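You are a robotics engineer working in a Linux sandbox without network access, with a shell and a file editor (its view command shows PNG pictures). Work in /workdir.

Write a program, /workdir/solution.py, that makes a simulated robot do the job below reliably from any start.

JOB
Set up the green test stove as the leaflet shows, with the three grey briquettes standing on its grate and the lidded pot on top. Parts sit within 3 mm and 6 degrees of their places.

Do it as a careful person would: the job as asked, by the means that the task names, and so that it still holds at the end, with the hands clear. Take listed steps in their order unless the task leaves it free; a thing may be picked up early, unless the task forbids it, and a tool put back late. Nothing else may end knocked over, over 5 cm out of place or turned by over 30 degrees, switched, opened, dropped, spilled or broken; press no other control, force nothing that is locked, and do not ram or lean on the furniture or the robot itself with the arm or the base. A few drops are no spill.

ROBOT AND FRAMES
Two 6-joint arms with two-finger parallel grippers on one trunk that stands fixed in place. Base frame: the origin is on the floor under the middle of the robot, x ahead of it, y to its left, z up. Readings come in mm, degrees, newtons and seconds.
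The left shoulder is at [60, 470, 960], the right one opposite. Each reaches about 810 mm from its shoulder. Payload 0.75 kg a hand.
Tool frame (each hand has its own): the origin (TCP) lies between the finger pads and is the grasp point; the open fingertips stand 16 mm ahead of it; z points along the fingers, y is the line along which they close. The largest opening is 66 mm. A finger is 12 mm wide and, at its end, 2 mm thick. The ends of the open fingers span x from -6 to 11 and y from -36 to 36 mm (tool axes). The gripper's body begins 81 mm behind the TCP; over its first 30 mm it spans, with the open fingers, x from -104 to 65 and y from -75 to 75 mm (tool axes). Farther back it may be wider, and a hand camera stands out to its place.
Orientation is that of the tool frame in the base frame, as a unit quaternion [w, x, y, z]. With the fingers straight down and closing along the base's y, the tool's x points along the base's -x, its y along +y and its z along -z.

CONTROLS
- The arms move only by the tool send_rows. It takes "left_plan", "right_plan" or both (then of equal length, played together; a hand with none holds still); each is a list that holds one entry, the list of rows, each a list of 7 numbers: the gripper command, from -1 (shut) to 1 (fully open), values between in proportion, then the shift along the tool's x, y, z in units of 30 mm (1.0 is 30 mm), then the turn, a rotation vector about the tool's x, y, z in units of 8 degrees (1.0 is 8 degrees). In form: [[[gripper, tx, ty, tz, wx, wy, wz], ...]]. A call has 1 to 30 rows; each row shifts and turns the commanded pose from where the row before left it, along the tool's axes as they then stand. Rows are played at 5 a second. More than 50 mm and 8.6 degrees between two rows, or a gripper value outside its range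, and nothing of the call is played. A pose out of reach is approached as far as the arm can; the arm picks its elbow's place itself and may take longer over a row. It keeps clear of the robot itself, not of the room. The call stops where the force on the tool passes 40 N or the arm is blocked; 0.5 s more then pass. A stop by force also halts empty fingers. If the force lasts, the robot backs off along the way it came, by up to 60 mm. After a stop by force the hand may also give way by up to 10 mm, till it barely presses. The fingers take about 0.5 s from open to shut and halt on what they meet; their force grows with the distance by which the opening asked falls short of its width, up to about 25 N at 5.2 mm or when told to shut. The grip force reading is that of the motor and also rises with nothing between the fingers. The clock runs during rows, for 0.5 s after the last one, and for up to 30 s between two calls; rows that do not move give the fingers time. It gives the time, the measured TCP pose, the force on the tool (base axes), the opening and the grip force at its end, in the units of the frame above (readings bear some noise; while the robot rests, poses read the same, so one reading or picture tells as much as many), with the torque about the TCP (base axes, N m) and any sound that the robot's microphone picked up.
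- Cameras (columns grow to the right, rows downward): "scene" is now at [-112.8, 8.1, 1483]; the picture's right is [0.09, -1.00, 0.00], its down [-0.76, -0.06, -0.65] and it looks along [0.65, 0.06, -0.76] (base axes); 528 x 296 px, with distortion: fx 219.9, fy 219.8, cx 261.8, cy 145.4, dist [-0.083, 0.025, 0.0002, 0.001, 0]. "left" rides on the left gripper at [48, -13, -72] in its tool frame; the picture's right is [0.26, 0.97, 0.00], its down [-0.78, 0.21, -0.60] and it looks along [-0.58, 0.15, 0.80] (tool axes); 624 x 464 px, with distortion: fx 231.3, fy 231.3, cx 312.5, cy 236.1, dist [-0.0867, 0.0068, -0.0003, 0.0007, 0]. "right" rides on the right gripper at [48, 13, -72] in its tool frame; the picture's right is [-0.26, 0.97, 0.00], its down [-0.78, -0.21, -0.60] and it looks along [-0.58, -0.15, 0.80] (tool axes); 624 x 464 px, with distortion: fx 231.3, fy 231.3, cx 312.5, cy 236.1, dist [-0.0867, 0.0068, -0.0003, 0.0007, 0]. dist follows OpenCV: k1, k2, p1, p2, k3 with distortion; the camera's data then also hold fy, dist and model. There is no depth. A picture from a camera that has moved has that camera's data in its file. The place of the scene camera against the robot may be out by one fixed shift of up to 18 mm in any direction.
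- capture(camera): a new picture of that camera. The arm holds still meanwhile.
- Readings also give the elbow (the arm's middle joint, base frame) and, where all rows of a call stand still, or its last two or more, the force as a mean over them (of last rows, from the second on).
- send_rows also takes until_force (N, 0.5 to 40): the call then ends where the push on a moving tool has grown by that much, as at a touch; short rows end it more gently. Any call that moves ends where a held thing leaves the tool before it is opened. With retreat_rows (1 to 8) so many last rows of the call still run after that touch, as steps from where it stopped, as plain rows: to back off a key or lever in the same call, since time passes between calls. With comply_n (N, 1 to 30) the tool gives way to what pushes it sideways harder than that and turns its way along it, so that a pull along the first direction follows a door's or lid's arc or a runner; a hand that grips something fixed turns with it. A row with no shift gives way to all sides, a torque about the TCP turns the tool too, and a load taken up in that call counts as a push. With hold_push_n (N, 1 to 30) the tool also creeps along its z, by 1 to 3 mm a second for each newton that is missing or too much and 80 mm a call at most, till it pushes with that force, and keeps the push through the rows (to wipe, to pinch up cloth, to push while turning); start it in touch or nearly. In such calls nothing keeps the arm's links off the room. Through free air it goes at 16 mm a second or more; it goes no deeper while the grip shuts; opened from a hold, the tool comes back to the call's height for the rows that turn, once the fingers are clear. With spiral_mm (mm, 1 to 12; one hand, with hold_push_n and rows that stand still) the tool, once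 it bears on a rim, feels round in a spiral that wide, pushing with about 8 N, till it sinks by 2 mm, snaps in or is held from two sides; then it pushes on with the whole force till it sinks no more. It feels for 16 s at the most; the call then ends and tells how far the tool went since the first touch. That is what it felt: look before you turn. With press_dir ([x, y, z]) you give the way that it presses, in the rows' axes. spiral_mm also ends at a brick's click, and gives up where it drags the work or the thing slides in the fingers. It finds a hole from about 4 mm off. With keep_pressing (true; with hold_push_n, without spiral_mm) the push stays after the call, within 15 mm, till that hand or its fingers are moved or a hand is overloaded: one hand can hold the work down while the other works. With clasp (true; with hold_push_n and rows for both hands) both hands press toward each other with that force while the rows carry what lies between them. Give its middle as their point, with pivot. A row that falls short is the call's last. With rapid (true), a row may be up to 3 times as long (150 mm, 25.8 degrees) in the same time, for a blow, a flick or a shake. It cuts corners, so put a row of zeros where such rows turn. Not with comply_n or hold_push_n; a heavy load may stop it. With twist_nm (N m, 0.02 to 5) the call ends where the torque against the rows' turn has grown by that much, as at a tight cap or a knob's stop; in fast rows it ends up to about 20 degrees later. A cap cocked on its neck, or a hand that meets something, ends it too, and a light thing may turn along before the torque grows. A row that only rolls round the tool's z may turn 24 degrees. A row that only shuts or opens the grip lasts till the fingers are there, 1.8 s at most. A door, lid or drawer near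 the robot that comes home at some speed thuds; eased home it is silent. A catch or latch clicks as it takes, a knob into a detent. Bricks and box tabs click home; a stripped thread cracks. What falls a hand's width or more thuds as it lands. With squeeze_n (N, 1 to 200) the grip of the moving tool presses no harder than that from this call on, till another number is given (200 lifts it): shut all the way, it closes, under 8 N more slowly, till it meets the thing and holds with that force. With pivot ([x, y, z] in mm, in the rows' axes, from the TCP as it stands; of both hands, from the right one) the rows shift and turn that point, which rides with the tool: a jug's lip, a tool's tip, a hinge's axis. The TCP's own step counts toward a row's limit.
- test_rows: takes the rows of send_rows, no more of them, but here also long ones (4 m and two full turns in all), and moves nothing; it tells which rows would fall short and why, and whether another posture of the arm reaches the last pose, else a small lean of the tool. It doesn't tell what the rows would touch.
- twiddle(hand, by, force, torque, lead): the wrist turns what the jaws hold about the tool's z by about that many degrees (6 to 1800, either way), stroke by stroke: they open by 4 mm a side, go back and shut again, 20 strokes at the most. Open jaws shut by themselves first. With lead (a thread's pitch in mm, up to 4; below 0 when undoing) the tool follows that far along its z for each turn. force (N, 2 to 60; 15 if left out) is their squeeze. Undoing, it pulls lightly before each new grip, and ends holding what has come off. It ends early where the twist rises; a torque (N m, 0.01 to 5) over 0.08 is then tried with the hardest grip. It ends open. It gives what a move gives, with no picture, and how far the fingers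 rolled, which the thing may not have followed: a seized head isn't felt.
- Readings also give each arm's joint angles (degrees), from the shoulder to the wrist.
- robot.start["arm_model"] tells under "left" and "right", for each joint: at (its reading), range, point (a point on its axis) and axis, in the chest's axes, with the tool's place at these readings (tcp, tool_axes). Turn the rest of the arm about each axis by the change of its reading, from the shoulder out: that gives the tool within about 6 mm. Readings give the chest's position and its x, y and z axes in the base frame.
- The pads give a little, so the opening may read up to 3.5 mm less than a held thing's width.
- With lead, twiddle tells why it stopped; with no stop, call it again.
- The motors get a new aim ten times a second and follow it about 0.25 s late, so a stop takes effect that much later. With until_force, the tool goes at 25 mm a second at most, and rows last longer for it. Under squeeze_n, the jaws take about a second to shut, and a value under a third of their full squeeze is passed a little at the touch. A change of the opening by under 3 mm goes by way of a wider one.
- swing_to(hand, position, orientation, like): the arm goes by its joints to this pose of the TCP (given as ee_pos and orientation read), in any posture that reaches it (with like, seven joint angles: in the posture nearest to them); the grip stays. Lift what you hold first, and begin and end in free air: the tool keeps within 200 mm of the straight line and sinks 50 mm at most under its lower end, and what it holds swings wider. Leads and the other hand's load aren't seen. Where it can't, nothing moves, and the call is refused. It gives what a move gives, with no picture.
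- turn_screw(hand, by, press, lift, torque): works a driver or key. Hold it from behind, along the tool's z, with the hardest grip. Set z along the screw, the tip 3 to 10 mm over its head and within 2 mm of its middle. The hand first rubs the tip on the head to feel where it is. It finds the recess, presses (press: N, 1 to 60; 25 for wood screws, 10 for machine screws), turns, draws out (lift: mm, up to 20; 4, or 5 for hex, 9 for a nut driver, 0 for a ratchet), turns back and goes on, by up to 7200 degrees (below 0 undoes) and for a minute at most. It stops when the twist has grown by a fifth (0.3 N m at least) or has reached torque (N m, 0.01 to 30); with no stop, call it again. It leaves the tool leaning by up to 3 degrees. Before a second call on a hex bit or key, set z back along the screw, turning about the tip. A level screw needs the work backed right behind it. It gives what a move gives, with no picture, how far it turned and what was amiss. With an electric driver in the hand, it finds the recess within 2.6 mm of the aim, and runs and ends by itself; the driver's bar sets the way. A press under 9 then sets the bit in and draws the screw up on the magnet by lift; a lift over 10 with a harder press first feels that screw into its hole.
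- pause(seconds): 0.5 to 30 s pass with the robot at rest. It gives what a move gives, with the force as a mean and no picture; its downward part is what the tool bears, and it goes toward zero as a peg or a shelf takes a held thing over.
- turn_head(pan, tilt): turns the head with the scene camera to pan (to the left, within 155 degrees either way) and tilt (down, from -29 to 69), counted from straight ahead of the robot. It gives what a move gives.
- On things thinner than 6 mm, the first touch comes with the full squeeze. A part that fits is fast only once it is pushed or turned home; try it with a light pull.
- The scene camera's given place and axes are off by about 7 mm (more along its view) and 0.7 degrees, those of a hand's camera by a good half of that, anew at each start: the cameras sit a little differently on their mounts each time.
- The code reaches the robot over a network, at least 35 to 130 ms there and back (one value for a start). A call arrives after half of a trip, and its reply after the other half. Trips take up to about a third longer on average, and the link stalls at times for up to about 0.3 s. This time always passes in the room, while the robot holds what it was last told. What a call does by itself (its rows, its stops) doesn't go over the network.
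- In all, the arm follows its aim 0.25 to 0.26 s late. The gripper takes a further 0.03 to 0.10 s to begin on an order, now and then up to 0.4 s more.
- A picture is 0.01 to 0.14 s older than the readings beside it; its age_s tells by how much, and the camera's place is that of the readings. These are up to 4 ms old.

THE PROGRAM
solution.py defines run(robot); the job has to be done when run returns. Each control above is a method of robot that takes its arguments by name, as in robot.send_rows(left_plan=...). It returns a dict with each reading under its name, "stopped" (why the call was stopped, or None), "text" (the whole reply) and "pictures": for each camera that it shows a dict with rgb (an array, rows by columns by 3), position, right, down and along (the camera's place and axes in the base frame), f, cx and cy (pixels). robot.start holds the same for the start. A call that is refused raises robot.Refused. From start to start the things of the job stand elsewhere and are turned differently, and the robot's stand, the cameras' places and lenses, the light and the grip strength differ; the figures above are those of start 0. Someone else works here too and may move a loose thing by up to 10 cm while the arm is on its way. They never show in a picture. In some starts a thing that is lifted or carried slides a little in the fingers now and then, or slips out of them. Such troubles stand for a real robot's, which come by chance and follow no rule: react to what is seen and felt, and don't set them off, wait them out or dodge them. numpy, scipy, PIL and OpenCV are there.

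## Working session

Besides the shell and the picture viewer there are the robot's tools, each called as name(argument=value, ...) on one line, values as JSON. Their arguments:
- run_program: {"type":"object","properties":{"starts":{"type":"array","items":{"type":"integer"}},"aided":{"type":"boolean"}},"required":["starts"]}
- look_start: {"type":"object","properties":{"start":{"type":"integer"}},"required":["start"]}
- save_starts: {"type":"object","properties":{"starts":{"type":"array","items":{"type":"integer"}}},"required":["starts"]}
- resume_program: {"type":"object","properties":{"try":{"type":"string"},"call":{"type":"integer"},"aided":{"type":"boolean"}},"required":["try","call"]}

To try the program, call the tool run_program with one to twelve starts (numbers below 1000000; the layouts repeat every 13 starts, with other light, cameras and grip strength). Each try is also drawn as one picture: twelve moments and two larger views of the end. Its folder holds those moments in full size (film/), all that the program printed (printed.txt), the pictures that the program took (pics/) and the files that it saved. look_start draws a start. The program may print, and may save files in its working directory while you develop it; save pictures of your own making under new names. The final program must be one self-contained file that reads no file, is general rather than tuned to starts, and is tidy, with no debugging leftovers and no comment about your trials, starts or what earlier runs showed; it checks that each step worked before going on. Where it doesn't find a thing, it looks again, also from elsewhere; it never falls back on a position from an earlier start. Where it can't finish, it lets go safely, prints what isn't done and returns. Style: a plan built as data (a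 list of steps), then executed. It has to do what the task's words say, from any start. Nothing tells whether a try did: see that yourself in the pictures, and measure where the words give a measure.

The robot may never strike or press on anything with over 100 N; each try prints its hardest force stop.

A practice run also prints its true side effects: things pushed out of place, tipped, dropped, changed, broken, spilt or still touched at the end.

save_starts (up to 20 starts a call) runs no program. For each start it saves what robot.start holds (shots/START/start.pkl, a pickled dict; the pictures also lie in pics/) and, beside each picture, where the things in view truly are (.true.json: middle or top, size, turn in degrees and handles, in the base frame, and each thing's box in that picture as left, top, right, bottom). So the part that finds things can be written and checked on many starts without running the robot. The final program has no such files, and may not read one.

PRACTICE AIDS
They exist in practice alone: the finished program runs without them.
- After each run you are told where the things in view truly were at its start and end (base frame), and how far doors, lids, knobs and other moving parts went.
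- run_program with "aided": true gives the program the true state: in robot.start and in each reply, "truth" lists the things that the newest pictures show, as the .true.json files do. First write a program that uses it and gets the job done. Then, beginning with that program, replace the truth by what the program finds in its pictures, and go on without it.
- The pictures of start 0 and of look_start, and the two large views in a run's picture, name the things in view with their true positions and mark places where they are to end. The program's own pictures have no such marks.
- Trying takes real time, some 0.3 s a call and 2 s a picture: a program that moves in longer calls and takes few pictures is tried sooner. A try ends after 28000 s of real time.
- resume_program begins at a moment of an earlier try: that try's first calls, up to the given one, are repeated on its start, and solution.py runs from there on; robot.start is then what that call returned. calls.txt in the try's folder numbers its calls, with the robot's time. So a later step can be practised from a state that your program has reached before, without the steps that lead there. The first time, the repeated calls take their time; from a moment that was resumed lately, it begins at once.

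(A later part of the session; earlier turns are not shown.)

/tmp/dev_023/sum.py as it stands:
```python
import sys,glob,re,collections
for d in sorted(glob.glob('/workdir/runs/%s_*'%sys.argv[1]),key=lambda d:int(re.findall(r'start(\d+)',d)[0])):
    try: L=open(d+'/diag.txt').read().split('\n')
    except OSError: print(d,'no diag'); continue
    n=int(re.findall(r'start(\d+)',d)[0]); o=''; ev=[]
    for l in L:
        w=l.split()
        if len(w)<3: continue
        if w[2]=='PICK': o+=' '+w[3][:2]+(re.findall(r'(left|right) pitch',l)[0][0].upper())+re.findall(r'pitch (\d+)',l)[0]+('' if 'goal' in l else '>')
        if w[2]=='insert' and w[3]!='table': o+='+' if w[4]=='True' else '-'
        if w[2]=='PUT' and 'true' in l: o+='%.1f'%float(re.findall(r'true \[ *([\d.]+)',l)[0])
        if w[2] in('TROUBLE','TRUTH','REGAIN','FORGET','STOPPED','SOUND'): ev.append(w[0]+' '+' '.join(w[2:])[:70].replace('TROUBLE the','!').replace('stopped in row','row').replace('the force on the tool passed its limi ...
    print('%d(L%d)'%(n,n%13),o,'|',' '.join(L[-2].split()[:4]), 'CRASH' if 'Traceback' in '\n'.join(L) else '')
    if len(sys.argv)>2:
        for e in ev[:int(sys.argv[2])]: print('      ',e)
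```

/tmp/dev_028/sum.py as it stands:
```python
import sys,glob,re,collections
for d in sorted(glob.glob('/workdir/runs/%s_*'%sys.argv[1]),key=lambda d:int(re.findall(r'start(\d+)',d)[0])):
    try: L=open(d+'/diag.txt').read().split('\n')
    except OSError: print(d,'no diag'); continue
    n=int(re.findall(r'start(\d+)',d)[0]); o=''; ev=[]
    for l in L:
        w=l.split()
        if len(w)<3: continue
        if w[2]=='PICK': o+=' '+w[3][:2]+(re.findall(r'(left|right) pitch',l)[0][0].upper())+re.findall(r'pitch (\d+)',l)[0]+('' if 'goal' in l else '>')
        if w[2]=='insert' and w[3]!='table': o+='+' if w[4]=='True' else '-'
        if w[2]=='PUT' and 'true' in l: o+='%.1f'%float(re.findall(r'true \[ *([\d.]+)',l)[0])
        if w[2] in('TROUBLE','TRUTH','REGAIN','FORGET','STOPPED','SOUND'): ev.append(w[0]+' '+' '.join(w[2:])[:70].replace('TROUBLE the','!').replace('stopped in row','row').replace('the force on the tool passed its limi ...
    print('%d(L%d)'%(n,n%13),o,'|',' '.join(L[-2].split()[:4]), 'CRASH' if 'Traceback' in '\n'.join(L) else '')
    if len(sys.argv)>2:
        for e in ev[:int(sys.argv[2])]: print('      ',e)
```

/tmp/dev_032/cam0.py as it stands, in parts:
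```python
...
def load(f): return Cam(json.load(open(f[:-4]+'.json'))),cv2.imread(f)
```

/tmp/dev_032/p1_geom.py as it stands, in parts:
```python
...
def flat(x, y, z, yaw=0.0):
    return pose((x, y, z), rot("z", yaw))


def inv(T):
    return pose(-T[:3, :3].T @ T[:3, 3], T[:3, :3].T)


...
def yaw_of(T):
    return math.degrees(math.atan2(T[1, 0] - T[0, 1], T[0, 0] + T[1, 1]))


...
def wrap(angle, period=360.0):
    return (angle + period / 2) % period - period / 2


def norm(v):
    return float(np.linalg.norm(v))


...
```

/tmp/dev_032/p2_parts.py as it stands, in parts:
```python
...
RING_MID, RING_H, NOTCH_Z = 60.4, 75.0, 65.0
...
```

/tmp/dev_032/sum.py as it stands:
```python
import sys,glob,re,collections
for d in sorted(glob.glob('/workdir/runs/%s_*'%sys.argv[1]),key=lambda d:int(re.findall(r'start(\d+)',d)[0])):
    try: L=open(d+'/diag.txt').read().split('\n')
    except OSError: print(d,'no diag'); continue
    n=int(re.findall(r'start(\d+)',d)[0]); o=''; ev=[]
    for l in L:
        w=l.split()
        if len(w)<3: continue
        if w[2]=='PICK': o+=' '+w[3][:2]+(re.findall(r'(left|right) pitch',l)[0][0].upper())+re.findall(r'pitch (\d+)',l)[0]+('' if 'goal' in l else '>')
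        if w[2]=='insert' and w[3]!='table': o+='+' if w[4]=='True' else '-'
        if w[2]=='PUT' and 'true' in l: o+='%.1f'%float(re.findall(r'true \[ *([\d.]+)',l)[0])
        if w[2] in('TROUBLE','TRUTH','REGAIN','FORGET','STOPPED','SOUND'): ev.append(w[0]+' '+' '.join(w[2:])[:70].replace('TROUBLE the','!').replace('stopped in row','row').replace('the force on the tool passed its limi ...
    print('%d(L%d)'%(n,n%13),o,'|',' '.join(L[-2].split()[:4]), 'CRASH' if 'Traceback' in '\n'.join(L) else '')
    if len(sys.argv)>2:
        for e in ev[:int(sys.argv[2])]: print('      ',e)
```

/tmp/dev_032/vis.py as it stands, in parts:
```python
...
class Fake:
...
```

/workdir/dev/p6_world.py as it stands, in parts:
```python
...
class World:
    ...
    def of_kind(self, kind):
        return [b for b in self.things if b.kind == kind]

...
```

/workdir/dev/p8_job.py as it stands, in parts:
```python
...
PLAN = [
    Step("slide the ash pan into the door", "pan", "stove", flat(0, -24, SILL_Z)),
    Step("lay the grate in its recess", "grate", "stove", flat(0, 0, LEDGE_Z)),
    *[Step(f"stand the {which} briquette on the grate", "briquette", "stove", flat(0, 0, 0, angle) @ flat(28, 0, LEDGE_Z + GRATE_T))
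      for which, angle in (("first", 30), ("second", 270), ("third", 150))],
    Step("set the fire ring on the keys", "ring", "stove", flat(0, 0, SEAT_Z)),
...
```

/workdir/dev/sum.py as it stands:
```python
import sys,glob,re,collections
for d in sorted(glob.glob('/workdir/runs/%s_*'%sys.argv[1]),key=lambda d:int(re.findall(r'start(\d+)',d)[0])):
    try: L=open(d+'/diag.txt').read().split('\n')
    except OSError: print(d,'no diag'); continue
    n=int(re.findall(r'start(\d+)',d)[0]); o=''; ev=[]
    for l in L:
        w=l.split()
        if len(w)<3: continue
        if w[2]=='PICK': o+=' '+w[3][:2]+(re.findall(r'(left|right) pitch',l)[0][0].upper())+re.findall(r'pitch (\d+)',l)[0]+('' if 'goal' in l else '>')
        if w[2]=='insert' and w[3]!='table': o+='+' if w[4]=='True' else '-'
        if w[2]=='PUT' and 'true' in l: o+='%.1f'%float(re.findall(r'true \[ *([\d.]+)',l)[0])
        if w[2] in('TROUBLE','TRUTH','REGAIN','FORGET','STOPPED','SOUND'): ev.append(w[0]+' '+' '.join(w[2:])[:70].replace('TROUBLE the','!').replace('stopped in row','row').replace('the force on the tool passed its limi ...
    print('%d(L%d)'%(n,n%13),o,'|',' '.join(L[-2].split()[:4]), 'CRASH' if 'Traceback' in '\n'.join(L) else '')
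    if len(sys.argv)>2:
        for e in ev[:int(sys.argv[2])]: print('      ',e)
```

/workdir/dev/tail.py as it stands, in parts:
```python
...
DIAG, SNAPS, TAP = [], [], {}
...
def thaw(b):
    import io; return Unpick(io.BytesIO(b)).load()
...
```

run_program(starts=[65,66,67,68,69,70,71,72,73,74,76,77], aided=true)

```text
start 65: the program ran to its end; ended at 1098 s after 597 calls; force stops 0; side effects: none; picture: runs/036_start65/film.png
truly, at the start (base frame, mm): silver ash pan middle [356.0, -276.0, 764.0], turned -71.0 degrees; black grate middle [460.0, 277.0, 774.0], turned -84.0 degrees; grey test briquette middle [315.0, -77.0, 783.0], turned -48.0 degrees; grey test briquette middle [488.0, -237.0, 783.0], turned -95.0 degrees; grey test briquette middle [478.0, -309.0, 783.0], turned -4.0 degrees; clay fire ring middle [480.0, -114.0, 787.0], turned -103.0 degrees; black pot rest middle [350.0, 305.0, 770.0], turned -124.0 degrees; black pot rest middle [286.0, 317.0, 770.0], turned -10.0 degrees; black pot rest middle [313.0, 144.0, 770.0], turned 102.0 degrees; silver test pot middle [638.0, 344.0, 780.0], turned 84.0 degrees; silver pot lid middle [653.0, -114.0, 768.0], turned -86.0 degrees; green stove body middle [450.0, 100.0, 785.0], turned -45.0 degrees; pink serving spoon middle [647.0, 37.0, 757.0], turned 166.0 degrees
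truly, at the end (base frame, mm): silver ash pan middle [431.0, 84.0, 770.0], turned -45.0 degrees; black grate middle [451.0, 100.0, 824.0], turned 83.0 degrees; grey test briquette middle [443.0, 127.0, 839.0], turned -37.0 degrees; grey test briquette middle [430.0, 80.0, 839.0], turned -179.0 degrees; clay fire ring middle [450.0, 100.0, 849.0], turned -44.0 degrees; black pot rest middle [391.0, 115.0, 885.0], turned 165.0 degrees; black pot rest middle [467.0, 42.0, 885.0], turned -74.0 degrees; black pot rest middle [491.0, 143.0, 885.0], turned -135.0 degrees; silver test pot middle [450.0, 100.0, 935.0], turned -45.0 degrees; silver pot lid middle [451.0, 100.0, 976.0], turned -82.0 degrees; stove leaflet middle [424.0, 565.0, 883.0], turned -90.0 degrees
set the fire ring on the keys: the ring slipped out
set the second pot rest in its notch: the rest slipped out

start 66: the program ran to its end; ended at 1015 s after 545 calls; force stops 1, the hardest at 40 N; side effects: none; picture: runs/036_start66/film.png
truly, at the start (base frame, mm): silver ash pan middle [348.0, -209.0, 764.0], turned -10.0 degrees; black grate middle [461.0, 280.0, 774.0], turned -93.0 degrees; grey test briquette middle [468.0, -232.0, 783.0], turned -107.0 degrees; grey test briquette middle [322.0, -74.0, 783.0], turned 137.0 degrees; grey test briquette middle [480.0, -294.0, 783.0], turned -17.0 degrees; clay fire ring middle [476.0, -92.0, 787.0], turned -89.0 degrees; black pot rest middle [346.0, 279.0, 770.0], turned -142.0 degrees; black pot rest middle [286.0, 275.0, 770.0], turned -52.0 degrees; black pot rest middle [300.0, 163.0, 770.0], turned 26.0 degrees; silver test pot middle [622.0, 289.0, 780.0], turned 5.0 degrees; silver pot lid middle [627.0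, -99.0, 768.0], turned -97.0 degrees; green stove body middle [450.0, 100.0, 785.0], turned -45.0 degrees; pink serving spoon middle [647.0, 37.0, 757.0], turned 166.0 degrees
truly, at the end (base frame, mm): silver ash pan middle [433.0, 81.0, 770.0], turned -45.0 degrees; black grate middle [451.0, 101.0, 824.0], turned 64.0 degrees; grey test briquette middle [444.0, 127.0, 839.0], turned -93.0 degrees; grey test briquette middle [430.0, 81.0, 839.0], turned -90.0 degrees; clay fire ring middle [450.0, 100.0, 849.0], turned -44.0 degrees; black pot rest middle [467.0, 42.0, 885.0], turned 104.0 degrees; black pot rest middle [391.0, 114.0, 885.0], turned -15.0 degrees; black pot rest middle [492.0, 144.0, 885.0], turned 46.0 degrees; silver test pot middle [450.0, 99.0, 935.0], turned -45.0 degrees; silver pot lid middle [450.0, 100.0, 976.0], turned -65.0 degrees; stove leaflet middle [424.0, 565.0, 883.0], turned -90.0 degrees
put the lid on the pot: the lid slipped out

start 67: the program ran to its end; ended at 1131 s after 592 calls; force stops 0; side effects: none; picture: runs/036_start67/film.png
truly, at the start (base frame, mm): silver ash pan middle [382.0, -223.0, 764.0], turned -91.0 degrees; black grate middle [469.0, 274.0, 774.0], turned -88.0 degrees; grey test briquette middle [433.0, -295.0, 783.0], turned 79.0 degrees; grey test briquette middle [323.0, -111.0, 783.0], turned -13.0 degrees; grey test briquette middle [494.0, -200.0, 783.0], turned -90.0 degrees; clay fire ring middle [432.0, -94.0, 787.0], turned -94.0 degrees; black pot rest middle [300.0, -13.0, 770.0], turned 59.0 degrees; black pot rest middle [333.0, 304.0, 770.0], turned 13.0 degrees; black pot rest middle [284.0, 375.0, 770.0], turned -139.0 degrees; silver test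 pot middle [630.0, 293.0, 780.0], turned -78.0 degrees; silver pot lid middle [614.0, -126.0, 768.0], turned -137.0 degrees; green stove body middle [450.0, 100.0, 785.0], turned -45.0 degrees; pink serving spoon middle [647.0, 38.0, 757.0], turned 166.0 degrees
truly, at the end (base frame, mm): silver ash pan middle [432.0, 82.0, 770.0], turned -45.0 degrees; black grate middle [451.0, 101.0, 824.0], turned -157.0 degrees; grey test briquette middle [443.0, 127.0, 839.0], turned 17.0 degrees; grey test briquette middle [430.0, 81.0, 839.0], turned -153.0 degrees; clay fire ring middle [450.0, 101.0, 849.0], turned -44.0 degrees; black pot rest middle [492.0, 144.0, 885.0], turned 46.0 degrees; black pot rest middle [391.0, 115.0, 885.0], turned -14.0 degrees; black pot rest middle [465.0, 44.0, 885.0], turned 106.0 degrees; silver test pot middle [451.0, 100.0, 935.0], turned 134.0 degrees; silver pot lid middle [452.0, 101.0, 976.0], turned -83.0 degrees; stove leaflet middle [423.0, 565.0, 883.0], turned -90.0 degrees
slide the ash pan into the door: the ring is not where it was
set the pot on the rests: the stove is not where it was

start 68: the program ran to its end; ended at 1105 s after 605 calls; force stops 0; side effects: none; picture: runs/036_start68/film.png
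truly, at the start (base frame, mm): silver ash pan middle [280.0, -233.0, 764.0], turned 8.0 degrees; black grate middle [387.0, 275.0, 774.0], turned -96.0 degrees; grey test briquette middle [363.0, -231.0, 783.0], turned 91.0 degrees; grey test briquette middle [441.0, -189.0, 783.0], turned -95.0 degrees; grey test briquette middle [465.0, -260.0, 783.0], turned 40.0 degrees; clay fire ring middle [420.0, -90.0, 787.0], turned -90.0 degrees; black pot rest middle [257.0, 37.0, 770.0], turned -177.0 degrees; black pot rest middle [280.0, 286.0, 770.0], turned -85.0 degrees; black pot rest middle [281.0, -61.0, 770.0], turned -1.0 degrees; silver test pot middle [566.0, 283.0, 780.0], turned 2.0 degrees; silver pot lid middle [600.0, -97.0, 768.0], turned 174.0 degrees; green stove body middle [400.0, 100.0, 785.0], turned -45.0 degrees; charcoal briquette middle [752.0, -506.0, 872.0], turned 85.0 degrees; pink serving spoon middle [597.0, 37.0, 757.0], turned 166.0 degrees; charcoal briquette middle [794.0, -495.0, 872.0], turned 85.0 degrees; charcoal briquette middle [816.0, -475.0, 901.0], turned 85.0 degrees
truly, at the end (base frame, mm): silver ash pan middle [381.0, 84.0, 770.0], turned -45.0 degrees; black grate middle [400.0, 100.0, 824.0], turned 45.0 degrees; grey test briquette middle [379.0, 80.0, 839.0], turned 157.0 degrees; grey test briquette middle [393.0, 128.0, 839.0], turned -126.0 degrees; clay fire ring middle [400.0, 100.0, 849.0], turned -44.0 degrees; black pot rest middle [443.0, 143.0, 885.0], turned -134.0 degrees; black pot rest middle [342.0, 114.0, 885.0], turned -15.0 degrees; black pot rest middle [416.0, 42.0, 885.0], turned 105.0 degrees; silver test pot middle [400.0, 100.0, 935.0], turned -46.0 degrees; silver pot lid middle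 [400.0, 99.0, 976.0], turned 173.0 degrees; stove leaflet middle [374.0, 565.0, 883.0], turned -90.0 degrees
slide the ash pan into the door: the pan slipped out

start 69: the program ran to its end; ended at 1326 s after 752 calls; force stops 5, the hardest at 40 N; side effects: none; picture: runs/036_start69/film.png
truly, at the start (base frame, mm): silver ash pan middle [384.0, -299.0, 764.0], turned 178.0 degrees; black grate middle [533.0, 225.0, 774.0], turned -94.0 degrees; grey test briquette middle [472.0, -263.0, 783.0], turned -77.0 degrees; grey test briquette middle [575.0, -261.0, 783.0], turned -83.0 degrees; grey test briquette middle [540.0, -326.0, 783.0], turned -106.0 degrees; clay fire ring middle [533.0, -157.0, 787.0], turned 88.0 degrees; black pot rest middle [352.0, 7.0, 770.0], turned 97.0 degrees; black pot rest middle [359.0, 170.0, 770.0], turned -53.0 degrees; black pot rest middle [418.0, 194.0, 770.0], turned 55.0 degrees; silver test pot middle [741.0, 145.0, 780.0], turned -39.0 degrees; silver pot lid middle [688.0, -268.0, 768.0], turned -172.0 degrees; green stove body middle [500.0, 50.0, 785.0], turned -45.0 degrees; pink serving spoon middle [697.0, -12.0, 757.0], turned 166.0 degrees
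truly, at the end (base frame, mm): silver ash pan middle [481.0, 33.0, 770.0], turned -45.0 degrees; black grate middle [501.0, 50.0, 824.0], turned -177.0 degrees; grey test briquette middle [480.0, 33.0, 839.0], turned -134.0 degrees; grey test briquette middle [494.0, 79.0, 839.0], turned -74.0 degrees; clay fire ring middle [500.0, 50.0, 849.0], turned 76.0 degrees; black pot rest middle [443.0, 65.0, 885.0], turned 165.0 degrees; black pot rest middle [543.0, 93.0, 885.0], turned -135.0 degrees; black pot rest middle [517.0, -8.0, 885.0], turned -74.0 degrees; silver test pot middle [500.0, 51.0, 935.0], turned -44.0 degrees; silver pot lid middle [500.0, 50.0, 976.0], turned -173.0 degrees; stove leaflet middle [474.0, 515.0, 883.0], turned -90.0 degrees
stand the third briquette on the grate: the briquette is not where it was

start 70: the program ran to its end; ended at 1350 s after 733 calls; force stops 0; side effects: none; picture: runs/036_start70/film.png
truly, at the start (base frame, mm): silver ash pan middle [359.0, -182.0, 764.0], turned -16.0 degrees; black grate middle [459.0, 281.0, 774.0], turned -94.0 degrees; grey test briquette middle [395.0, -52.0, 783.0], turned -147.0 degrees; grey test briquette middle [381.0, -308.0, 783.0], turned -38.0 degrees; grey test briquette middle [501.0, -243.0, 783.0], turned -130.0 degrees; clay fire ring middle [501.0, -96.0, 787.0], turned -89.0 degrees; black pot rest middle [366.0, 283.0, 770.0], turned 34.0 degrees; black pot rest middle [288.0, 269.0, 770.0], turned -139.0 degrees; black pot rest middle [305.0, 93.0, 770.0], turned -175.0 degrees; silver test pot middle [611.0, 291.0, 780.0], turned -93.0 degrees; silver pot lid middle [634.0, -250.0, 768.0], turned -87.0 degrees; green stove body middle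 [450.0, 100.0, 785.0], turned -45.0 degrees; pink serving spoon middle [647.0, 37.0, 757.0], turned 166.0 degrees
truly, at the end (base frame, mm): silver ash pan middle [432.0, 83.0, 770.0], turned -45.0 degrees; black grate middle [451.0, 101.0, 824.0], turned 143.0 degrees; grey test briquette middle [431.0, 80.0, 839.0], turned -100.0 degrees; grey test briquette middle [443.0, 128.0, 839.0], turned -119.0 degrees; clay fire ring middle [450.0, 100.0, 849.0], turned -44.0 degrees; black pot rest middle [467.0, 44.0, 885.0], turned -74.0 degrees; black pot rest middle [392.0, 114.0, 885.0], turned -16.0 degrees; black pot rest middle [492.0, 142.0, 885.0], turned -134.0 degrees; silver test pot middle [450.0, 102.0, 935.0], turned 134.0 degrees; silver pot lid middle [450.0, 101.0, 976.0], turned -99.0 degrees; stove leaflet middle [424.0, 565.0, 883.0], turned -90.0 degrees
lay the grate in its recess: the grate is not where it was
set the pot on the rests: the stove is not where it was
set the pot on the rests: the stove is not where it was
set the pot on the rests: the pot is not where it was

start 71: the program ran to its end; ended at 1167 s after 622 calls; force stops 1, the hardest at 40 N; side effects: none; picture: runs/036_start71/film.png
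truly, at the start (base frame, mm): silver ash pan middle [286.0, -118.0, 764.0], turned 13.0 degrees; black grate middle [418.0, 322.0, 774.0], turned -96.0 degrees; grey test briquette middle [335.0, -237.0, 783.0], turned 113.0 degrees; grey test briquette middle [439.0, -153.0, 783.0], turned -101.0 degrees; grey test briquette middle [422.0, -210.0, 783.0], turned 168.0 degrees; clay fire ring middle [420.0, -40.0, 787.0], turned -90.0 degrees; black pot rest middle [265.0, 285.0, 770.0], turned -164.0 degrees; black pot rest middle [241.0, 198.0, 770.0], turned -34.0 degrees; black pot rest middle [254.0, 110.0, 770.0], turned -58.0 degrees; silver test pot middle [590.0, 296.0, 780.0], turned -89.0 degrees; silver pot lid middle [581.0, -67.0, 768.0], turned -97.0 degrees; green stove body middle [400.0, 150.0, 785.0], turned -45.0 degrees; pink serving spoon middle [597.0, 87.0, 757.0], turned 166.0 degrees
truly, at the end (base frame, mm): silver ash pan middle [381.0, 133.0, 770.0], turned -45.0 degrees; black grate middle [402.0, 150.0, 824.0], turned -52.0 degrees; grey test briquette middle [381.0, 131.0, 839.0], turned -146.0 degrees; grey test briquette middle [393.0, 178.0, 839.0], turned -140.0 degrees; clay fire ring middle [401.0, 149.0, 849.0], turned -45.0 degrees; black pot rest middle [417.0, 90.0, 885.0], turned 102.0 degrees; black pot rest middle [344.0, 164.0, 885.0], turned 165.0 degrees; black pot rest middle [444.0, 192.0, 885.0], turned 45.0 degrees; silver test pot middle [400.0, 150.0, 935.0], turned -44.0 degrees; silver pot lid middle [400.0, 149.0, 976.0], turned -152.0 degrees; stove leaflet middle [399.0, 613.0, 883.0], turned -89.0 degrees

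start 72: the program ran to its end; ended at 970 s after 553 calls; force stops 1, the hardest at 40 N; side effects: none; picture: runs/036_start72/film.png
truly, at the start (base frame, mm): silver ash pan middle [342.0, -214.0, 764.0], turned -8.0 degrees; black grate middle [481.0, 282.0, 774.0], turned -86.0 degrees; grey test briquette middle [430.0, -217.0, 783.0], turned 13.0 degrees; grey test briquette middle [362.0, -47.0, 783.0], turned 25.0 degrees; grey test briquette middle [510.0, -292.0, 783.0], turned 115.0 degrees; clay fire ring middle [470.0, -90.0, 787.0], turned -90.0 degrees; black pot rest middle [309.0, 291.0, 770.0], turned 1.0 degrees; black pot rest middle [382.0, 263.0, 770.0], turned 166.0 degrees; black pot rest middle [290.0, 188.0, 770.0], turned 79.0 degrees; silver test pot middle [686.0, 189.0, 780.0], turned -96.0 degrees; silver pot lid middle [632.0, -233.0, 768.0], turned -1.0 degrees; green stove body middle [450.0, 100.0, 785.0], turned -45.0 degrees; pink serving spoon middle [647.0, 37.0, 757.0], turned 166.0 degrees
truly, at the end (base frame, mm): silver ash pan middle [432.0, 83.0, 770.0], turned -45.0 degrees; black grate middle [451.0, 100.0, 824.0], turned -154.0 degrees; grey test briquette middle [443.0, 126.0, 839.0], turned 6.0 degrees; grey test briquette middle [430.0, 82.0, 839.0], turned 32.0 degrees; clay fire ring middle [450.0, 100.0, 849.0], turned -44.0 degrees; black pot rest middle [466.0, 43.0, 885.0], turned -74.0 degrees; black pot rest middle [392.0, 115.0, 885.0], turned 165.0 degrees; black pot rest middle [490.0, 142.0, 885.0], turned 45.0 degrees; silver test pot middle [449.0, 100.0, 935.0], turned -44.0 degrees; silver pot lid middle [451.0, 99.0, 976.0], turned 74.0 degrees; stove leaflet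 middle [424.0, 565.0, 883.0], turned -90.0 degrees

start 73: the program ran to its end; ended at 1314 s after 741 calls; force stops 1, the hardest at 40 N; side effects: none; picture: runs/036_start73/film.png
truly, at the start (base frame, mm): silver ash pan middle [391.0, -185.0, 764.0], turned -68.0 degrees; black grate middle [551.0, 325.0, 774.0], turned -100.0 degrees; grey test briquette middle [343.0, -73.0, 783.0], turned -93.0 degrees; grey test briquette middle [413.0, -45.0, 783.0], turned 172.0 degrees; grey test briquette middle [521.0, -171.0, 783.0], turned 77.0 degrees; clay fire ring middle [516.0, -43.0, 787.0], turned -93.0 degrees; black pot rest middle [356.0, 50.0, 770.0], turned -16.0 degrees; black pot rest middle [344.0, 165.0, 770.0], turned 14.0 degrees; black pot rest middle [395.0, 287.0, 770.0], turned -165.0 degrees; silver test pot middle [738.0, 248.0, 780.0], turned 173.0 degrees; silver pot lid middle [660.0, -93.0, 768.0], turned -91.0 degrees; green stove body middle [500.0, 150.0, 785.0], turned -45.0 degrees
truly, at the end (base frame, mm): silver ash pan middle [483.0, 132.0, 770.0], turned -46.0 degrees; black grate middle [501.0, 151.0, 824.0], turned 81.0 degrees; grey test briquette middle [493.0, 179.0, 839.0], turned -151.0 degrees; grey test briquette middle [481.0, 131.0, 839.0], turned 103.0 degrees; clay fire ring middle [500.0, 150.0, 849.0], turned -44.0 degrees; black pot rest middle [543.0, 193.0, 885.0], turned 45.0 degrees; black pot rest middle [441.0, 166.0, 885.0], turned 166.0 degrees; black pot rest middle [518.0, 92.0, 885.0], turned 106.0 degrees; silver test pot middle [501.0, 150.0, 935.0], turned 134.0 degrees; silver pot lid middle [501.0, 151.0, 976.0], turned -130.0 degrees; stove leaflet middle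 [487.0, 612.0, 883.0], turned -90.0 degrees
set the pot on the rests: the pot is not where it was

start 74: the program ran to its end; ended at 1119 s after 585 calls; force stops 0; side effects: none; picture: runs/036_start74/film.png
truly, at the start (base frame, mm): silver ash pan middle [312.0, -143.0, 764.0], turned -179.0 degrees; black grate middle [449.0, 283.0, 774.0], turned -86.0 degrees; grey test briquette middle [487.0, -225.0, 783.0], turned -12.0 degrees; grey test briquette middle [450.0, -288.0, 783.0], turned 61.0 degrees; grey test briquette middle [305.0, -272.0, 783.0], turned 70.0 degrees; clay fire ring middle [503.0, -116.0, 787.0], turned -97.0 degrees; black pot rest middle [308.0, 129.0, 770.0], turned -175.0 degrees; black pot rest middle [307.0, -35.0, 770.0], turned -12.0 degrees; black pot rest middle [316.0, 270.0, 770.0], turned -61.0 degrees; silver test pot middle [710.0, 174.0, 780.0], turned -7.0 degrees; silver pot lid middle [653.0, -165.0, 768.0], turned -87.0 degrees; green stove body middle [450.0, 100.0, 785.0], turned -45.0 degrees; pink serving spoon middle [647.0, 37.0, 757.0], turned 166.0 degrees
truly, at the end (base frame, mm): silver ash pan middle [432.0, 83.0, 770.0], turned -45.0 degrees; black grate middle [451.0, 101.0, 824.0], turned -156.0 degrees; grey test briquette middle [442.0, 128.0, 839.0], turned -54.0 degrees; grey test briquette middle [428.0, 81.0, 839.0], turned 159.0 degrees; clay fire ring middle [450.0, 100.0, 849.0], turned -44.0 degrees; black pot rest middle [391.0, 115.0, 885.0], turned -14.0 degrees; black pot rest middle [493.0, 143.0, 885.0], turned 45.0 degrees; black pot rest middle [467.0, 42.0, 885.0], turned -75.0 degrees; silver test pot middle [452.0, 100.0, 935.0], turned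 -45.0 degrees; silver pot lid middle [451.0, 101.0, 976.0], turned -27.0 degrees; stove leaflet middle [424.0, 565.0, 883.0], turned -90.0 degrees

start 76: the program ran to its end; ended at 943 s after 513 calls; force stops 0; side effects: none; picture: runs/036_start76/film.png
truly, at the start (base frame, mm): silver ash pan middle [303.0, -267.0, 764.0], turned 4.0 degrees; black grate middle [391.0, 222.0, 774.0], turned -90.0 degrees; grey test briquette middle [458.0, -261.0, 783.0], turned 104.0 degrees; grey test briquette middle [470.0, -340.0, 783.0], turned -136.0 degrees; grey test briquette middle [387.0, -332.0, 783.0], turned 173.0 degrees; clay fire ring middle [423.0, -149.0, 787.0], turned -90.0 degrees; black pot rest middle [287.0, 217.0, 770.0], turned 18.0 degrees; black pot rest middle [258.0, 142.0, 770.0], turned -92.0 degrees; black pot rest middle [246.0, 76.0, 770.0], turned -82.0 degrees; silver test pot middle [660.0, 148.0, 780.0], turned -6.0 degrees; silver pot lid middle [595.0, -146.0, 768.0], turned -99.0 degrees; green stove body middle [400.0, 50.0, 785.0], turned -45.0 degrees; pink serving spoon middle [597.0, -12.0, 757.0], turned 166.0 degrees
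truly, at the end (base frame, mm): silver ash pan middle [382.0, 32.0, 770.0], turned -45.0 degrees; black grate middle [401.0, 50.0, 824.0], turned 67.0 degrees; grey test briquette middle [393.0, 78.0, 839.0], turned 49.0 degrees; grey test briquette middle [380.0, 30.0, 839.0], turned -100.0 degrees; clay fire ring middle [400.0, 51.0, 849.0], turned -165.0 degrees; black pot rest middle [416.0, -6.0, 885.0], turned -75.0 degrees; black pot rest middle [342.0, 66.0, 885.0], turned -16.0 degrees; black pot rest middle [443.0, 95.0, 885.0], turned -135.0 degrees; silver test pot middle [400.0, 49.0, 935.0], turned -45.0 degrees; silver pot lid middle [400.0, 49.0, 976.0], turned -84.0 degrees; stove leaflet middle [370.0, 514.0, 883.0], turned -89.0 degrees

start 77: the program ran to its end; ended at 1184 s after 672 calls; force stops 1, the hardest at 40 N; side effects: none; picture: runs/036_start77/film.png
truly, at the start (base frame, mm): silver ash pan middle [381.0, -100.0, 764.0], turned -176.0 degrees; black grate middle [531.0, 277.0, 774.0], turned -78.0 degrees; grey test briquette middle [398.0, -263.0, 783.0], turned -115.0 degrees; grey test briquette middle [499.0, -230.0, 783.0], turned -28.0 degrees; grey test briquette middle [473.0, -290.0, 783.0], turned 15.0 degrees; clay fire ring middle [520.0, -90.0, 787.0], turned -90.0 degrees; black pot rest middle [397.0, 272.0, 770.0], turned 58.0 degrees; black pot rest middle [357.0, 196.0, 770.0], turned 8.0 degrees; black pot rest middle [337.0, 243.0, 770.0], turned -16.0 degrees; silver test pot middle [690.0, 201.0, 780.0], turned -87.0 degrees; silver pot lid middle [665.0, -182.0, 768.0], turned -87.0 degrees; green stove body middle [500.0, 100.0, 785.0], turned -45.0 degrees; pink serving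 spoon middle [697.0, 37.0, 757.0], turned 166.0 degrees
truly, at the end (base frame, mm): silver ash pan middle [481.0, 83.0, 770.0], turned -45.0 degrees; black grate middle [501.0, 100.0, 824.0], turned -146.0 degrees; grey test briquette middle [492.0, 127.0, 839.0], turned -105.0 degrees; grey test briquette middle [482.0, 81.0, 839.0], turned -67.0 degrees; clay fire ring middle [500.0, 100.0, 849.0], turned -44.0 degrees; black pot rest middle [516.0, 43.0, 885.0], turned -75.0 degrees; black pot rest middle [542.0, 141.0, 885.0], turned 45.0 degrees; black pot rest middle [443.0, 114.0, 885.0], turned -14.0 degrees; silver test pot middle [499.0, 99.0, 935.0], turned -45.0 degrees; silver pot lid middle [499.0, 100.0, 976.0], turned 33.0 degrees; stove leaflet middle [474.0, 565.0, 883.0], turned -90.0 degrees
```

```bash
cd /workdir; python3 dev/sum.py 036 6; python3 dev/audit.py 036; cat dev/audit.py
```

```text
65(L0)  brR0>t paR15+t2.2 grL10+t1.0 brR50tt+t2.0 brR40+t0.3 brL40+t0.3 riR0>s!rf riR0>tt riL0+t0.0 reL20+t1.7 reL20s!rft reL30+t0.6 reL20+t0.7r reL30+0.4 poL30tt+t0.0 liR50+t1.3 | 597 1098 END 1608 
       52 TRUTH grey test briquette [324.0, -140.0, 783.0] -51.0 tilt 0
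       94 TRUTH silver ash pan [431.0, 84.0, 770.0] -45.0 tilt 0
       127 TRUTH black grate [451.0, 100.0, 824.0] 83.0 tilt 0
       133 TRUTH charcoal briquette [844.0, -495.0, 872.0] 85.0 tilt 0
       139 TRUTH grey test briquette [475.0, -310.0, 783.0] -5.0 tilt 0
       159 TRUTH grey test briquette [478.0, 91.0, 839.0] -75.0 tilt 0
66(L1)  brR20> paR18s!+2.0 grL20+1.4 brL20+0.8 brR40+0.8 brR0> brL10+1.2 riR0> riL0+1.0 reL20+0.8 reL0+0.6 reL30+0.4 poL20+1.0 liR50!srf liR50+0.7 | 545 1014 END 1510 
       86 STOPPED row 5 (right hand): the force on the tool passed it
       86 ! right arm row 5 (right hand): the force on the 
       493 ! lid slipped out
       494 STOPPED stopped (right hand): the held thing left the tool; the comman
       496 REGAIN lid [629.9 -91.3 750. ]
       496 FORGET lid [629.9 -91.3 750. ] 0.88 215
67(L2)  brR0> reR10> paR18tf! paR20+1.5 grL10+1.4 brR50+1.2 brR40+0.8 brL40+0.3 riR0> riL0+0.0 reL10+1.5 reL20+1.4 reL20+2.0r poL10!r+2.2 poL0+0.0 liR50+1.9 | 592 1131 END 1699 
       82 TRUTH clay fire ring [486.0, -92.0, 787.0] -94.0 tilt 0
       82 FORGET ring [441.8 -95.3 750.8] 0.00 71
       82 ! ring is not where it was
       440 REGAIN rest [476.4 42. 866. ]
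       462 ! stove is not where it was
       463 REGAIN stove [460.8 98.4 749.8]
68(L3)  reR0> paR15s!rft paR15+2.2 grL10+1.0 brR40+2.4 brL10+0.8 brR30+1.2 brR0> brL10+1.0 riR0> riL20+1.4 reL10+1.1 reL10+0.9 reL30+0.7r poL0+0.0 liR40+0.9 | 605 1105 END 1626 
       67 STOPPED row 13 (right hand): the held thing left the tool; 
       67 ! pan slipped out
       70 REGAIN pan [ 276.3 -229.7 750. ]
       70 FORGET pan [ 276.3 -229.7 750. ] 0.73 77
       74 TRUTH silver ash pan [282.0, -243.0, 764.0] 9.0 tilt 0
       512 REGAIN rest [411.8 44.2 866.1]
69(L4)  paR18-+2.0 grL30+1.0 brR50+2.4 brL30+1.6 brR40+2.8 brR10> brL20! brL20+2.3 reL10> riR0> riL30-+1.4 reL30+0.4 reL20+1.7 reL10> reL40+0.4 poL55tts!s!s!s!s!----+1.0 liR50+0.6 | 752 1326 END 1903 
       315 ! briquette is not where it was
       614 TRUTH charcoal lump [1039.0, 159.0, 753.0] 90.0 tilt 0
       621 TRUTH silver test pot [737.0, 147.0, 782.0] -34.0 tilt 3
       622 STOPPED row 8 (left hand): the force on the tool passed its
       622 ! left arm row 8 (left hand): the force on the to
       624 STOPPED row 4 (left hand): the force on the tool passed its
70(L5)  brR0> paR10-+1.0 grL20tf! grL10+1.4 brL30+0.3 brR40+0.8 brR0> brL10+1.0 riR0> riL10+1.0 reL20+1.9 reL0+0.9 reL30+++2.1 poL10+2.2 poL10!r!r! poL0+1.0 liR50t+t3.9 liL20+0.2 | 733 1350 END 2008 
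       105 TRUTH black grate [444.0, 254.0, 774.0] -95.0 tilt 0
       105 FORGET grate [453.9 284. 750.3] 0.15 234
       105 ! grate is not where it was
       544 ! stove is not where it was
       545 REGAIN stove [447.1 101.9 749.8]
       559 ! stove is not where it was
71(L6)  paR15s!+2.0 grL10+1.0 brR0> brL0+1.0 brR40+1.1 brR0> brL10+1.0 riR0> riL0+1.0 reL10+1.3 reL10+1.5r reL0+0.9r reL0+0.8 poL0+1.4 liR30> liL0+0.6 | 622 1167 END 1747 
       57 STOPPED row 5 (right hand): the force on the tool passed it
       57 ! right arm row 5 (right hand): the force on the 
       419 REGAIN rest [347.7 154.3 866.3]
       451 REGAIN rest [420. 78. 866.2]
72(L7)  brR10>t paR18-s!+t1.0 grL20+t1.0 brL10+t0.3 brR40t+t1.8 brR0>t brL10+t1.1 riR0>t riL0+t0.0 reL10+t2.0 reL0+t1.7 reL20+t1.2 poL35tt+t1.0 liR50+t1.4 | 553 970 END 1456 
       55 TRUTH grey test briquette [300.0, 53.0, 783.0] 101.0 tilt 0
       94 STOPPED row 5 (right hand): the force on the tool passed it
       94 ! right arm row 5 (right hand): the force on the 
       100 TRUTH silver ash pan [432.0, 83.0, 770.0] -45.0 tilt 0
       135 TRUTH black grate [451.0, 100.0, 824.0] -154.0 tilt 0
       164 TRUTH grey test briquette [477.0, 93.0, 839.0] 130.0 tilt 0
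73(L8)  brR0> reL0> brR10> paR30s!+t1.0 grL10+1.4 brL30+1.6 brR10> brL10+1.1 brR10> brL10+2.0 riR40> riL0--+1.4 reL20+0.8 reL0+t1.4 reL30+1.4 poL25tf! poL45+2.0 poL10+1.0 liR50> liL20+1.0 | 741 1314 END 1870 
       148 STOPPED row 4 (right hand): the force on the tool passed it
       148 ! right arm row 4 (right hand): the force on the 
       154 TRUTH silver ash pan [483.0, 132.0, 770.0] -46.0 tilt 0
       515 TRUTH black pot rest [441.0, 166.0, 885.0] 166.0 tilt 0
       556 TRUTH silver test pot [792.0, 234.0, 780.0] 172.0 tilt 0
       556 FORGET pot [755.4 243.4 749.6] 0.09 248
74(L9)  reL10> paR18+1.0 grL20+1.4 brR50+1.0 brR40+2.3 brR0> brL10+1.2 riR0> riL0+1.0 reL20+1.3 reL10+0.6 reL20+1.1 poL35t+1.4 poL10+1.0 liR50+0.6 liL20+1.4 | 585 1119 END 1624 
       429 TRUTH charcoal lump [989.0, 208.0, 753.0] 90.0 tilt 0
76(L11)  paR15+1.5 grL10+1.0 brR30t+1.1 brR20+0.3 brR0> brL10+1.0 riR20--+1.4 reL10+1.3 reL0+1.7 reL30+1.4 poL25+4.2r poL10+1.0 liR30+0.5 | 513 943 END 1448 
       93 TRUTH charcoal briquette [794.0, -544.0, 872.0] 85.0 tilt 0
       420 REGAIN pot [396.8 45.7 906.1]
77(L12)  paL20> paR20s!+2.0 grL20+1.0 brR0> brL20+1.0 brR50+2.0 brR10> brL10+0.8 riR20> riL10+1.0 reL20+1.9 reL10+2.1 reL30+1.2 poL35> poL10+2.2 poL20+2.2 liR40> liL30+0.5 | 672 1184 END 1686 
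       83 STOPPED row 5 (right hand): the force on the tool passed it
       83 ! right arm row 5 (right hand): the force on the 
036 65 pa2.4 gr1.0 br2.0 br0.3 br0.3 ri0.0 re1.7 re0.9 re1.4 po0.0 li1.0
036 66 pa1.5 gr1.4 br0.8 br0.8 br1.2 ri0.0 re1.5 re1.8 re1.4 po1.0 li0.0
036 67 pa0.3 gr1.4 br1.2 br0.8 br0.3 ri1.0 re1.5 re0.9 re2.4 po1.0 li2.2
036 68 pa2.4 gr0.0 br0.8 br1.2 br1.0 ri0.0 re0.4 re1.7 re0.5 po0.0 li1.0
036 69 pa1.5 gr1.0 br2.3 br2.8 br2.3 ri0.0 re0.4 re1.5 re1.4 po1.0 li0.0
036 70 pa1.3 gr1.4 br0.3 br0.8 br1.0 ri0.0 re1.0 re1.7 re2.7 po2.0 li1.0
036 71 pa1.5 gr2.0 br1.0 br1.1 br1.0 ri1.4 re1.5 re2.9 re2.1 po0.0 li1.0
036 72 pa1.3 gr1.0 br0.3 br1.8 br1.1 ri0.0 re2.8 re0.7 re1.4 po1.0 li1.4
036 73 pa1.3 gr1.4 br1.6 br1.1 br2.0 ri0.0 re0.4 re0.8 re2.4 po1.0 li1.4
036 74 pa1.3 gr1.4 br1.0 br2.3 br1.2 ri0.0 re0.4 re0.9 re1.4 po2.0 li1.4
036 76 pa0.3 gr1.0 br1.1 br0.3 br1.0 ri1.0 re2.3 re0.5 re2.4 po1.0 li1.0
036 77 pa1.5 gr1.0 br1.0 br2.0 br0.8 ri0.0 re1.9 re2.1 re1.4 po1.4 li1.0
pan rms 1.48 >2.5: 0/12 | grate rms 1.26 >2.5: 0/12 | briquette rms 1.33 >2.5: 1/36 | ring rms 0.58 >2.5: 0/12 | rest rms 1.64 >2.5: 3/36 | pot rms 1.15 >2.5: 0/12 | lid rms 1.19 >2.5: 0/12
# last true offsets of all parts from their places, relative to the stove
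exec(open('dev/vis.py').read())
NAMES={'silver ash pan':'pan','black grate':'grate','grey test briquette':'briquette','clay fire ring':'ring','black pot rest':'rest','silver test pot':'pot','silver pot lid':'lid'}
ALL={}
for run in sys.argv[1].split(','):
  for d in sorted(glob.glob('runs/%s_*'%run)):
    try: sn=pickle.load(open(d+'/log.pkl','rb'))[0]
    except Exception: continue
    S=None; last={}; pot=None
    places=[s.place if s.base=='stove' else (PLAN[5].place if s.base=='ring' else PLAN[9].place)@s.place for s in PLAN]
    places[0]=places[0]@flat(0,-1.8,0)
    for s in sn:
        for t in s[4]:
            if t['name']=='green stove body': S=flat(*t['centre'][:2],750,t['yaw'])
        for t in s[4]:
            k=NAMES.get(t['name'])
            if k and S is not None:
                p=apply(inv(S),np.array([*t['centre'][:2],t['foot_top_z'][0]]))
                i=min([i for i,st in enumerate(PLAN) if st.kind==k],key=lambda i:norm(p-places[i][:3,3]))
                e=p-places[i][:3,3]
                if norm(e[:2])<18 and abs(e[2])<8: last[i]=(e,t['tilt'],wrap(t['yaw']-yaw_of(S@places[i]),LOOKS[k].period) if LOOKS[k].period else 0)
    o=' '.join('%s%s'%(st.kind[:2],'%.1f'%norm(last[i][0][:2])+('!' if norm(last[i][0][:2])>2.9 else '')+('z%.0f'%last[i][0][2] if abs(last[i][0][2])>1.9 else '')+('t%d'%last[i][1] if last[i][1]>2 else '')+('y%.0f'%last[i][2] if abs(last[i][2])>3.5 else '') if i in last else '--') for i,st in enumerate(PLAN))
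    for i in last: ALL.setdefault(PLAN[i].kind,[]).append(norm(last[i][0][:2]))
    print(d[5:8],d.split('start')[1],o)
print(' | '.join('%s rms %.2f >2.5: %d/%d'%(k,np.sqrt(np.mean(np.square(v))),sum(np.array(v)>2.5),len(v)) for k,v in ALL.items()))
```

```bash
cd /workdir && for s in 66 71 73 77; do n=$(grep -n "STOPPED" runs/036_start$s/diag.txt | head -1 | cut -d: -f1); echo == $s; sed -n "$((n-8)),$((n+6))p" runs/036_start$s/diag.txt | cut -c1-150; done
```

```text
== 66
  78  177     aim [   6.2 -115.3    4. ] at [   6.5 -115.3    5.7] q [ 33. 100.]
  79  179     aim [   6.2 -110.8    4. ] at [   6.7 -110.1    5.9] q [33. 98.]
  80  180     aim [  13.2 -110.3    3.5] at [   9.4 -110.3    4.8] q [33. 99.]
  81  182     aim [  11.5 -103.5    3.3] at [   8.2 -104.3    4.1] q [35. 97.]
  82  184     aim [  7.  -96.8   3. ] at [  4.6 -97.2   4.3] q [36. 94.]
  83  186     aim [  1.2 -80.    2.5] at [  0.8 -79.3   4.3] q [39. 88.]
  84  190     aim [ -0. -45.   2.] at [ -0.1 -44.3   4.8] q [44. 77.]
  85  193     aim [-0.  -5.   0.5] at [-0.4 -3.2  2.8] q [52. 62.]
  86  194 STOPPED stopped in row 5 (right hand): the force on the tool passed its limit at 40 [101, 60]
  86  194 TROUBLE the right arm stopped in row 5 (right hand): the force on the tool passed its limit at 40 N (the readings are from after the stop); 
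  87  194   look right st70 ri70 PA50 po60 br95 re65 re62 | slid [-0.4  0.3 -0.8 -0.3 -0.5 -0.1] tilt 0.7 true 0 off [ 0.8 -1.5  1. ]
  87  194   insert pan True [ 0.8 -1.5  1. ]
  90  198   jaws 24 -> 24.1
  92  201   look right st78 ri86 pa81 li83 po88 br87 re82 re64 re61
  92  201 PUT pan [1.8 0.5 0.4] true [2. 1. 0.] tilt 0 fwd/left bel [ 0.  -1.8] true [-1.5 -1.4]
== 71
  49  139     aim [   6.2 -115.3    4. ] at [   6.  -115.4    4.5] q [37. 91.]
  50  141     aim [   6.2 -110.8    4. ] at [   6.1 -110.     5.4] q [38. 90.]
  51  143     aim [  13.2 -110.3    3.5] at [  11.3 -110.5    4.9] q [38. 91.]
  52  144     aim [  11.5 -103.5    3.3] at [   9.3 -104.1    4.6] q [39. 89.]
  53  146     aim [  7.  -96.8   3. ] at [  5.5 -96.7   4.3] q [40. 86.]
  54  149     aim [  1.2 -80.    2.5] at [  0.7 -79.7   4. ] q [44. 79.]
  55  152     aim [ -0. -45.   2.] at [ -1.8 -43.    2.3] q [51. 66.]
  56  155     aim [-0.  -5.   0.5] at [-1.8 -2.8  2.2] q [60. 48.]
  57  157 STOPPED stopped in row 5 (right hand): the force on the tool passed its limit at 40 [101, 45]
  57  157 TROUBLE the right arm stopped in row 5 (right hand): the force on the tool passed its limit at 40 N (the readings are from after the stop); 
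  58  157   look right st81 ri85 PA32! po87 re79 re95 re92 | slid [-0.9  0.5 -0.8 -0.2 -0.4 -0.3] tilt 0.4 true 0 off [-2.  -0.8  1.3]
  58  157   insert pan True [-2.  -0.8  1.3]
  61  161   jaws 24 -> 24.5
  63  163   sure pot 89
  63  163   look right st82 ri83 pa80 li64 po88 re79 re90 re86
== 73
 140  288     aim [   6.2 -115.3    4. ] at [   7.  -114.8    4.7] q [40. 91.]
 141  290     aim [   6.2 -110.8    4. ] at [   6.4 -109.     6.5] q [40. 90.]
 142  291     aim [  13.2 -110.3    3.5] at [  11.6 -109.3    6.5] q [40. 90.]
 143  293     aim [  11.5 -103.5    3.3] at [   8.9 -102.4    5.7] q [41. 88.]
 144  295     aim [  7.  -96.8   3. ] at [  5.4 -96.4   5.6] q [43. 85.]
 145  297     aim [  1.2 -80.    2.5] at [  1.4 -80.    4. ] q [46. 79.]
 146  300     aim [ -0. -45.   2.] at [  1.9 -45.    3.5] q [52. 67.]
 147  303     aim [-0.  -5.   0.5] at [ 0.7 -4.6  3.4] q [61. 48.]
 148  304 STOPPED stopped in row 4 (right hand): the force on the tool passed its limit at 40 [101, 45]
 148  304 TROUBLE the right arm stopped in row 4 (right hand): the force on the tool passed its limit at 40 N (the readings are from after the stop); 
 149  304   look right st59 ri85 PA46 re57 re69 re82 | slid [-0.9  0.3 -0.6 -0.2  0.   0.1] tilt 0.4 true 0 off [ 0.9 -2.2  2.1]
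 149  304   insert pan True [ 0.9 -2.2  2.1]
 152  309   jaws 24 -> 24.3
 154  311 TRUTH silver ash pan [483.0, 132.0, 770.0] -46.0 tilt 0
 154  311   look right st76 ri89 pa76 po77 re68 re86
== 77
  75  172     aim [   6.2 -115.3    4. ] at [   5.5 -115.5    4.4] q [36. 94.]
  76  173     aim [   6.2 -110.8    4. ] at [   5.6 -110.3    4.6] q [37. 93.]
  77  175     aim [  13.2 -110.3    3.5] at [  12.  -109.7    4.1] q [37. 93.]
  78  177     aim [  11.5 -103.5    3.3] at [  10.2 -103.4    4.6] q [38. 91.]
  79  178     aim [  7.  -96.8   3. ] at [  5.4 -96.4   5.2] q [39. 89.]
  80  180     aim [  1.2 -80.    2.5] at [  0.8 -79.4   4.1] q [42. 83.]
  81  184     aim [ -0. -45.   2.] at [ -0.  -43.8   4.1] q [48. 71.]
  82  187     aim [-0.  -5.   0.5] at [-1.3 -2.5  5.7] q [57. 53.]
  83  188 STOPPED stopped in row 5 (right hand): the force on the tool passed its limit at 40 [101, 51]
  83  188 TROUBLE the right arm stopped in row 5 (right hand): the force on the tool passed its limit at 40 N (the readings are from after the stop); 
  84  188   look right st88 ri88 PA46 po82 re71 re54 | slid [-0.1 -0.   0.  -0.  -0.  -0. ] tilt 0.5 true 0 off [-1.1 -1.   0.5]
  84  188   insert pan True [-1.1 -1.   0.5]
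  87  192   jaws 24 -> 24.5
  89  194   look right st84 ri85 pa80 po84 re74 re85
  89  194 PUT pan [2.2 0.4 0.3] true [2. 1. 0.] tilt 0 fwd/left bel [-0.   2.2] true [-1.4  1.4]
```

```bash
cd /workdir && cat > dev/s14.py <<'EOF'
# rests: true offset in the place's frame (x radial, y tangential) vs stove, and the believed one at insertion
exec(open('dev/vis.py').read())
import re
rows=[]
for run in sys.argv[1].split(','):
  for d in sorted(glob.glob('runs/%s_*'%run)):
    try: sn=pickle.load(open(d+'/log.pkl','rb'))[0]
    except Exception: continue
    L=open(d+'/diag.txt').read().split('\n'); snaps={s[0]:s for s in sn}
    S=None; ins=None
    for l in L:
        w=l.split()
        if len(w)<4: continue
        if w[2]=='insert' and w[3]=='rest': ins=np.array([float(x) for x in re.findall(r'-?\d+\.\d*',l.split('[')[1])])
        if w[2]=='PUT' and w[3]=='rest' and 'true' in l:
            n=int(w[0]); 
            for s in sn:
                if s[0]<=n:
                    for t in s[4]:
                        if t['name']=='green stove body': S=flat(*t['centre'][:2],750,t['yaw'])
                        if t['name']=='clay fire ring': Rg=np.array(t['centre'][:2])
            TAP['r']=Fake(None); W=thaw(snaps[n][3]); b=[b for b in W.of_kind('rest') if b.step]
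            b=max(b,key=lambda b:PLAN.index(b.step) if 0 else [i for i,p in enumerate(PLAN) if p is b.step][0])
            ring=W.of_kind('ring')[0]; bel=(inv(ring.T@b.step.place)@b.T)[:2,3]
            t=min([t for t in snaps[n][4] if t['name']=='black pot rest'],key=lambda t:norm(np.array(t['centre'])-b.T[:3,3]))
            v=np.array(t['centre'][:2])-S[:2,3]; a=np.degrees(np.arctan2(v[1],v[0])); e=(norm(v)-RING_MID, np.radians(wrap(a-yaw_of(S)-90,120))*60)
            v=np.array(t['centre'][:2])-Rg
            rows.append([*ins[:2],*bel,*e,norm(v)-RING_MID,round(a/60)])
rows=np.array(rows); print(len(rows)); print('ins x y, bel x y, true rad tan, rad vs ring'); print(rows.mean(0),rows.std(0)); print(np.corrcoef(rows[:,:7].T))
for k in set(rows[:,7]): print(k,rows[rows[:,7]==k].mean(0),rows[rows[:,7]==k].std(0))
EOF
OMP_NUM_THREADS=1 python3 dev/s14.py 028,032,036; grep -n "RING_MID\|CROTCH_Z\|NOTCH_Z" dev/p2_parts.py
```

```text
98
ins x y, bel x y, true rad tan, rad vs ring
[-0.19  0.7  -0.48  0.63 -0.13  0.83 -0.32  1.02] [1.21 1.27 0.79 0.76 1.06 0.82 0.87 1.63]
[[ 1.   -0.09  0.71 -0.16  0.39 -0.1   0.47]
 [-0.09  1.    0.09  0.78 -0.12  0.43 -0.09]
 [ 0.71  0.09  1.    0.02  0.68  0.06  0.74]
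 [-0.16  0.78  0.02  1.   -0.1   0.71 -0.1 ]
 [ 0.39 -0.12  0.68 -0.1   1.   -0.    0.88]
 [-0.1   0.43  0.06  0.71 -0.    1.   -0.  ]
 [ 0.47 -0.09  0.74 -0.1   0.88 -0.    1.  ]]
1.0 [-0.29 -0.54 -0.57  0.02 -0.05  0.39 -0.38  1.  ] [0.83 1.29 0.7  0.67 1.08 0.9  0.85 0.  ]
3.0 [-1.32  1.41 -0.86  1.08 -0.26  1.11 -0.45  3.  ] [0.65 0.62 0.72 0.51 1.05 0.54 0.89 0.  ]
-1.0 [ 1.07  1.24  0.01  0.8  -0.07  1.01 -0.13 -1.  ] [0.64 0.65 0.69 0.65 1.04 0.77 0.83 0.  ]
9:RING_MID, RING_H, NOTCH_Z = 60.4, 75.0, 65.0
10:GRATE_T, CROTCH_Z, REST_H, POT_H, LIP_Z, RIDGE_X = 6.0, 11.7, 40.0, 60.0, 8.0, 58.0
30:                  for a in THIRDS for low, high, first, last in ((0, RING_H, 8.2, 111.8), (8, NOTCH_Z, -8.2, 8.2))])
55:    "rest": Mesh(prism([(-12.7, CROTCH_Z), (12.7, CROTCH_Z), (19.2, REST_H), (-19.2, REST_H)], -7.9, 7.9, IRON),
56:                 block(-13, -7, -7.9, 7.9, 0, CROTCH_Z, IRON), block(7, 13, -7.9, 7.9, 0, CROTCH_Z, IRON)),
```

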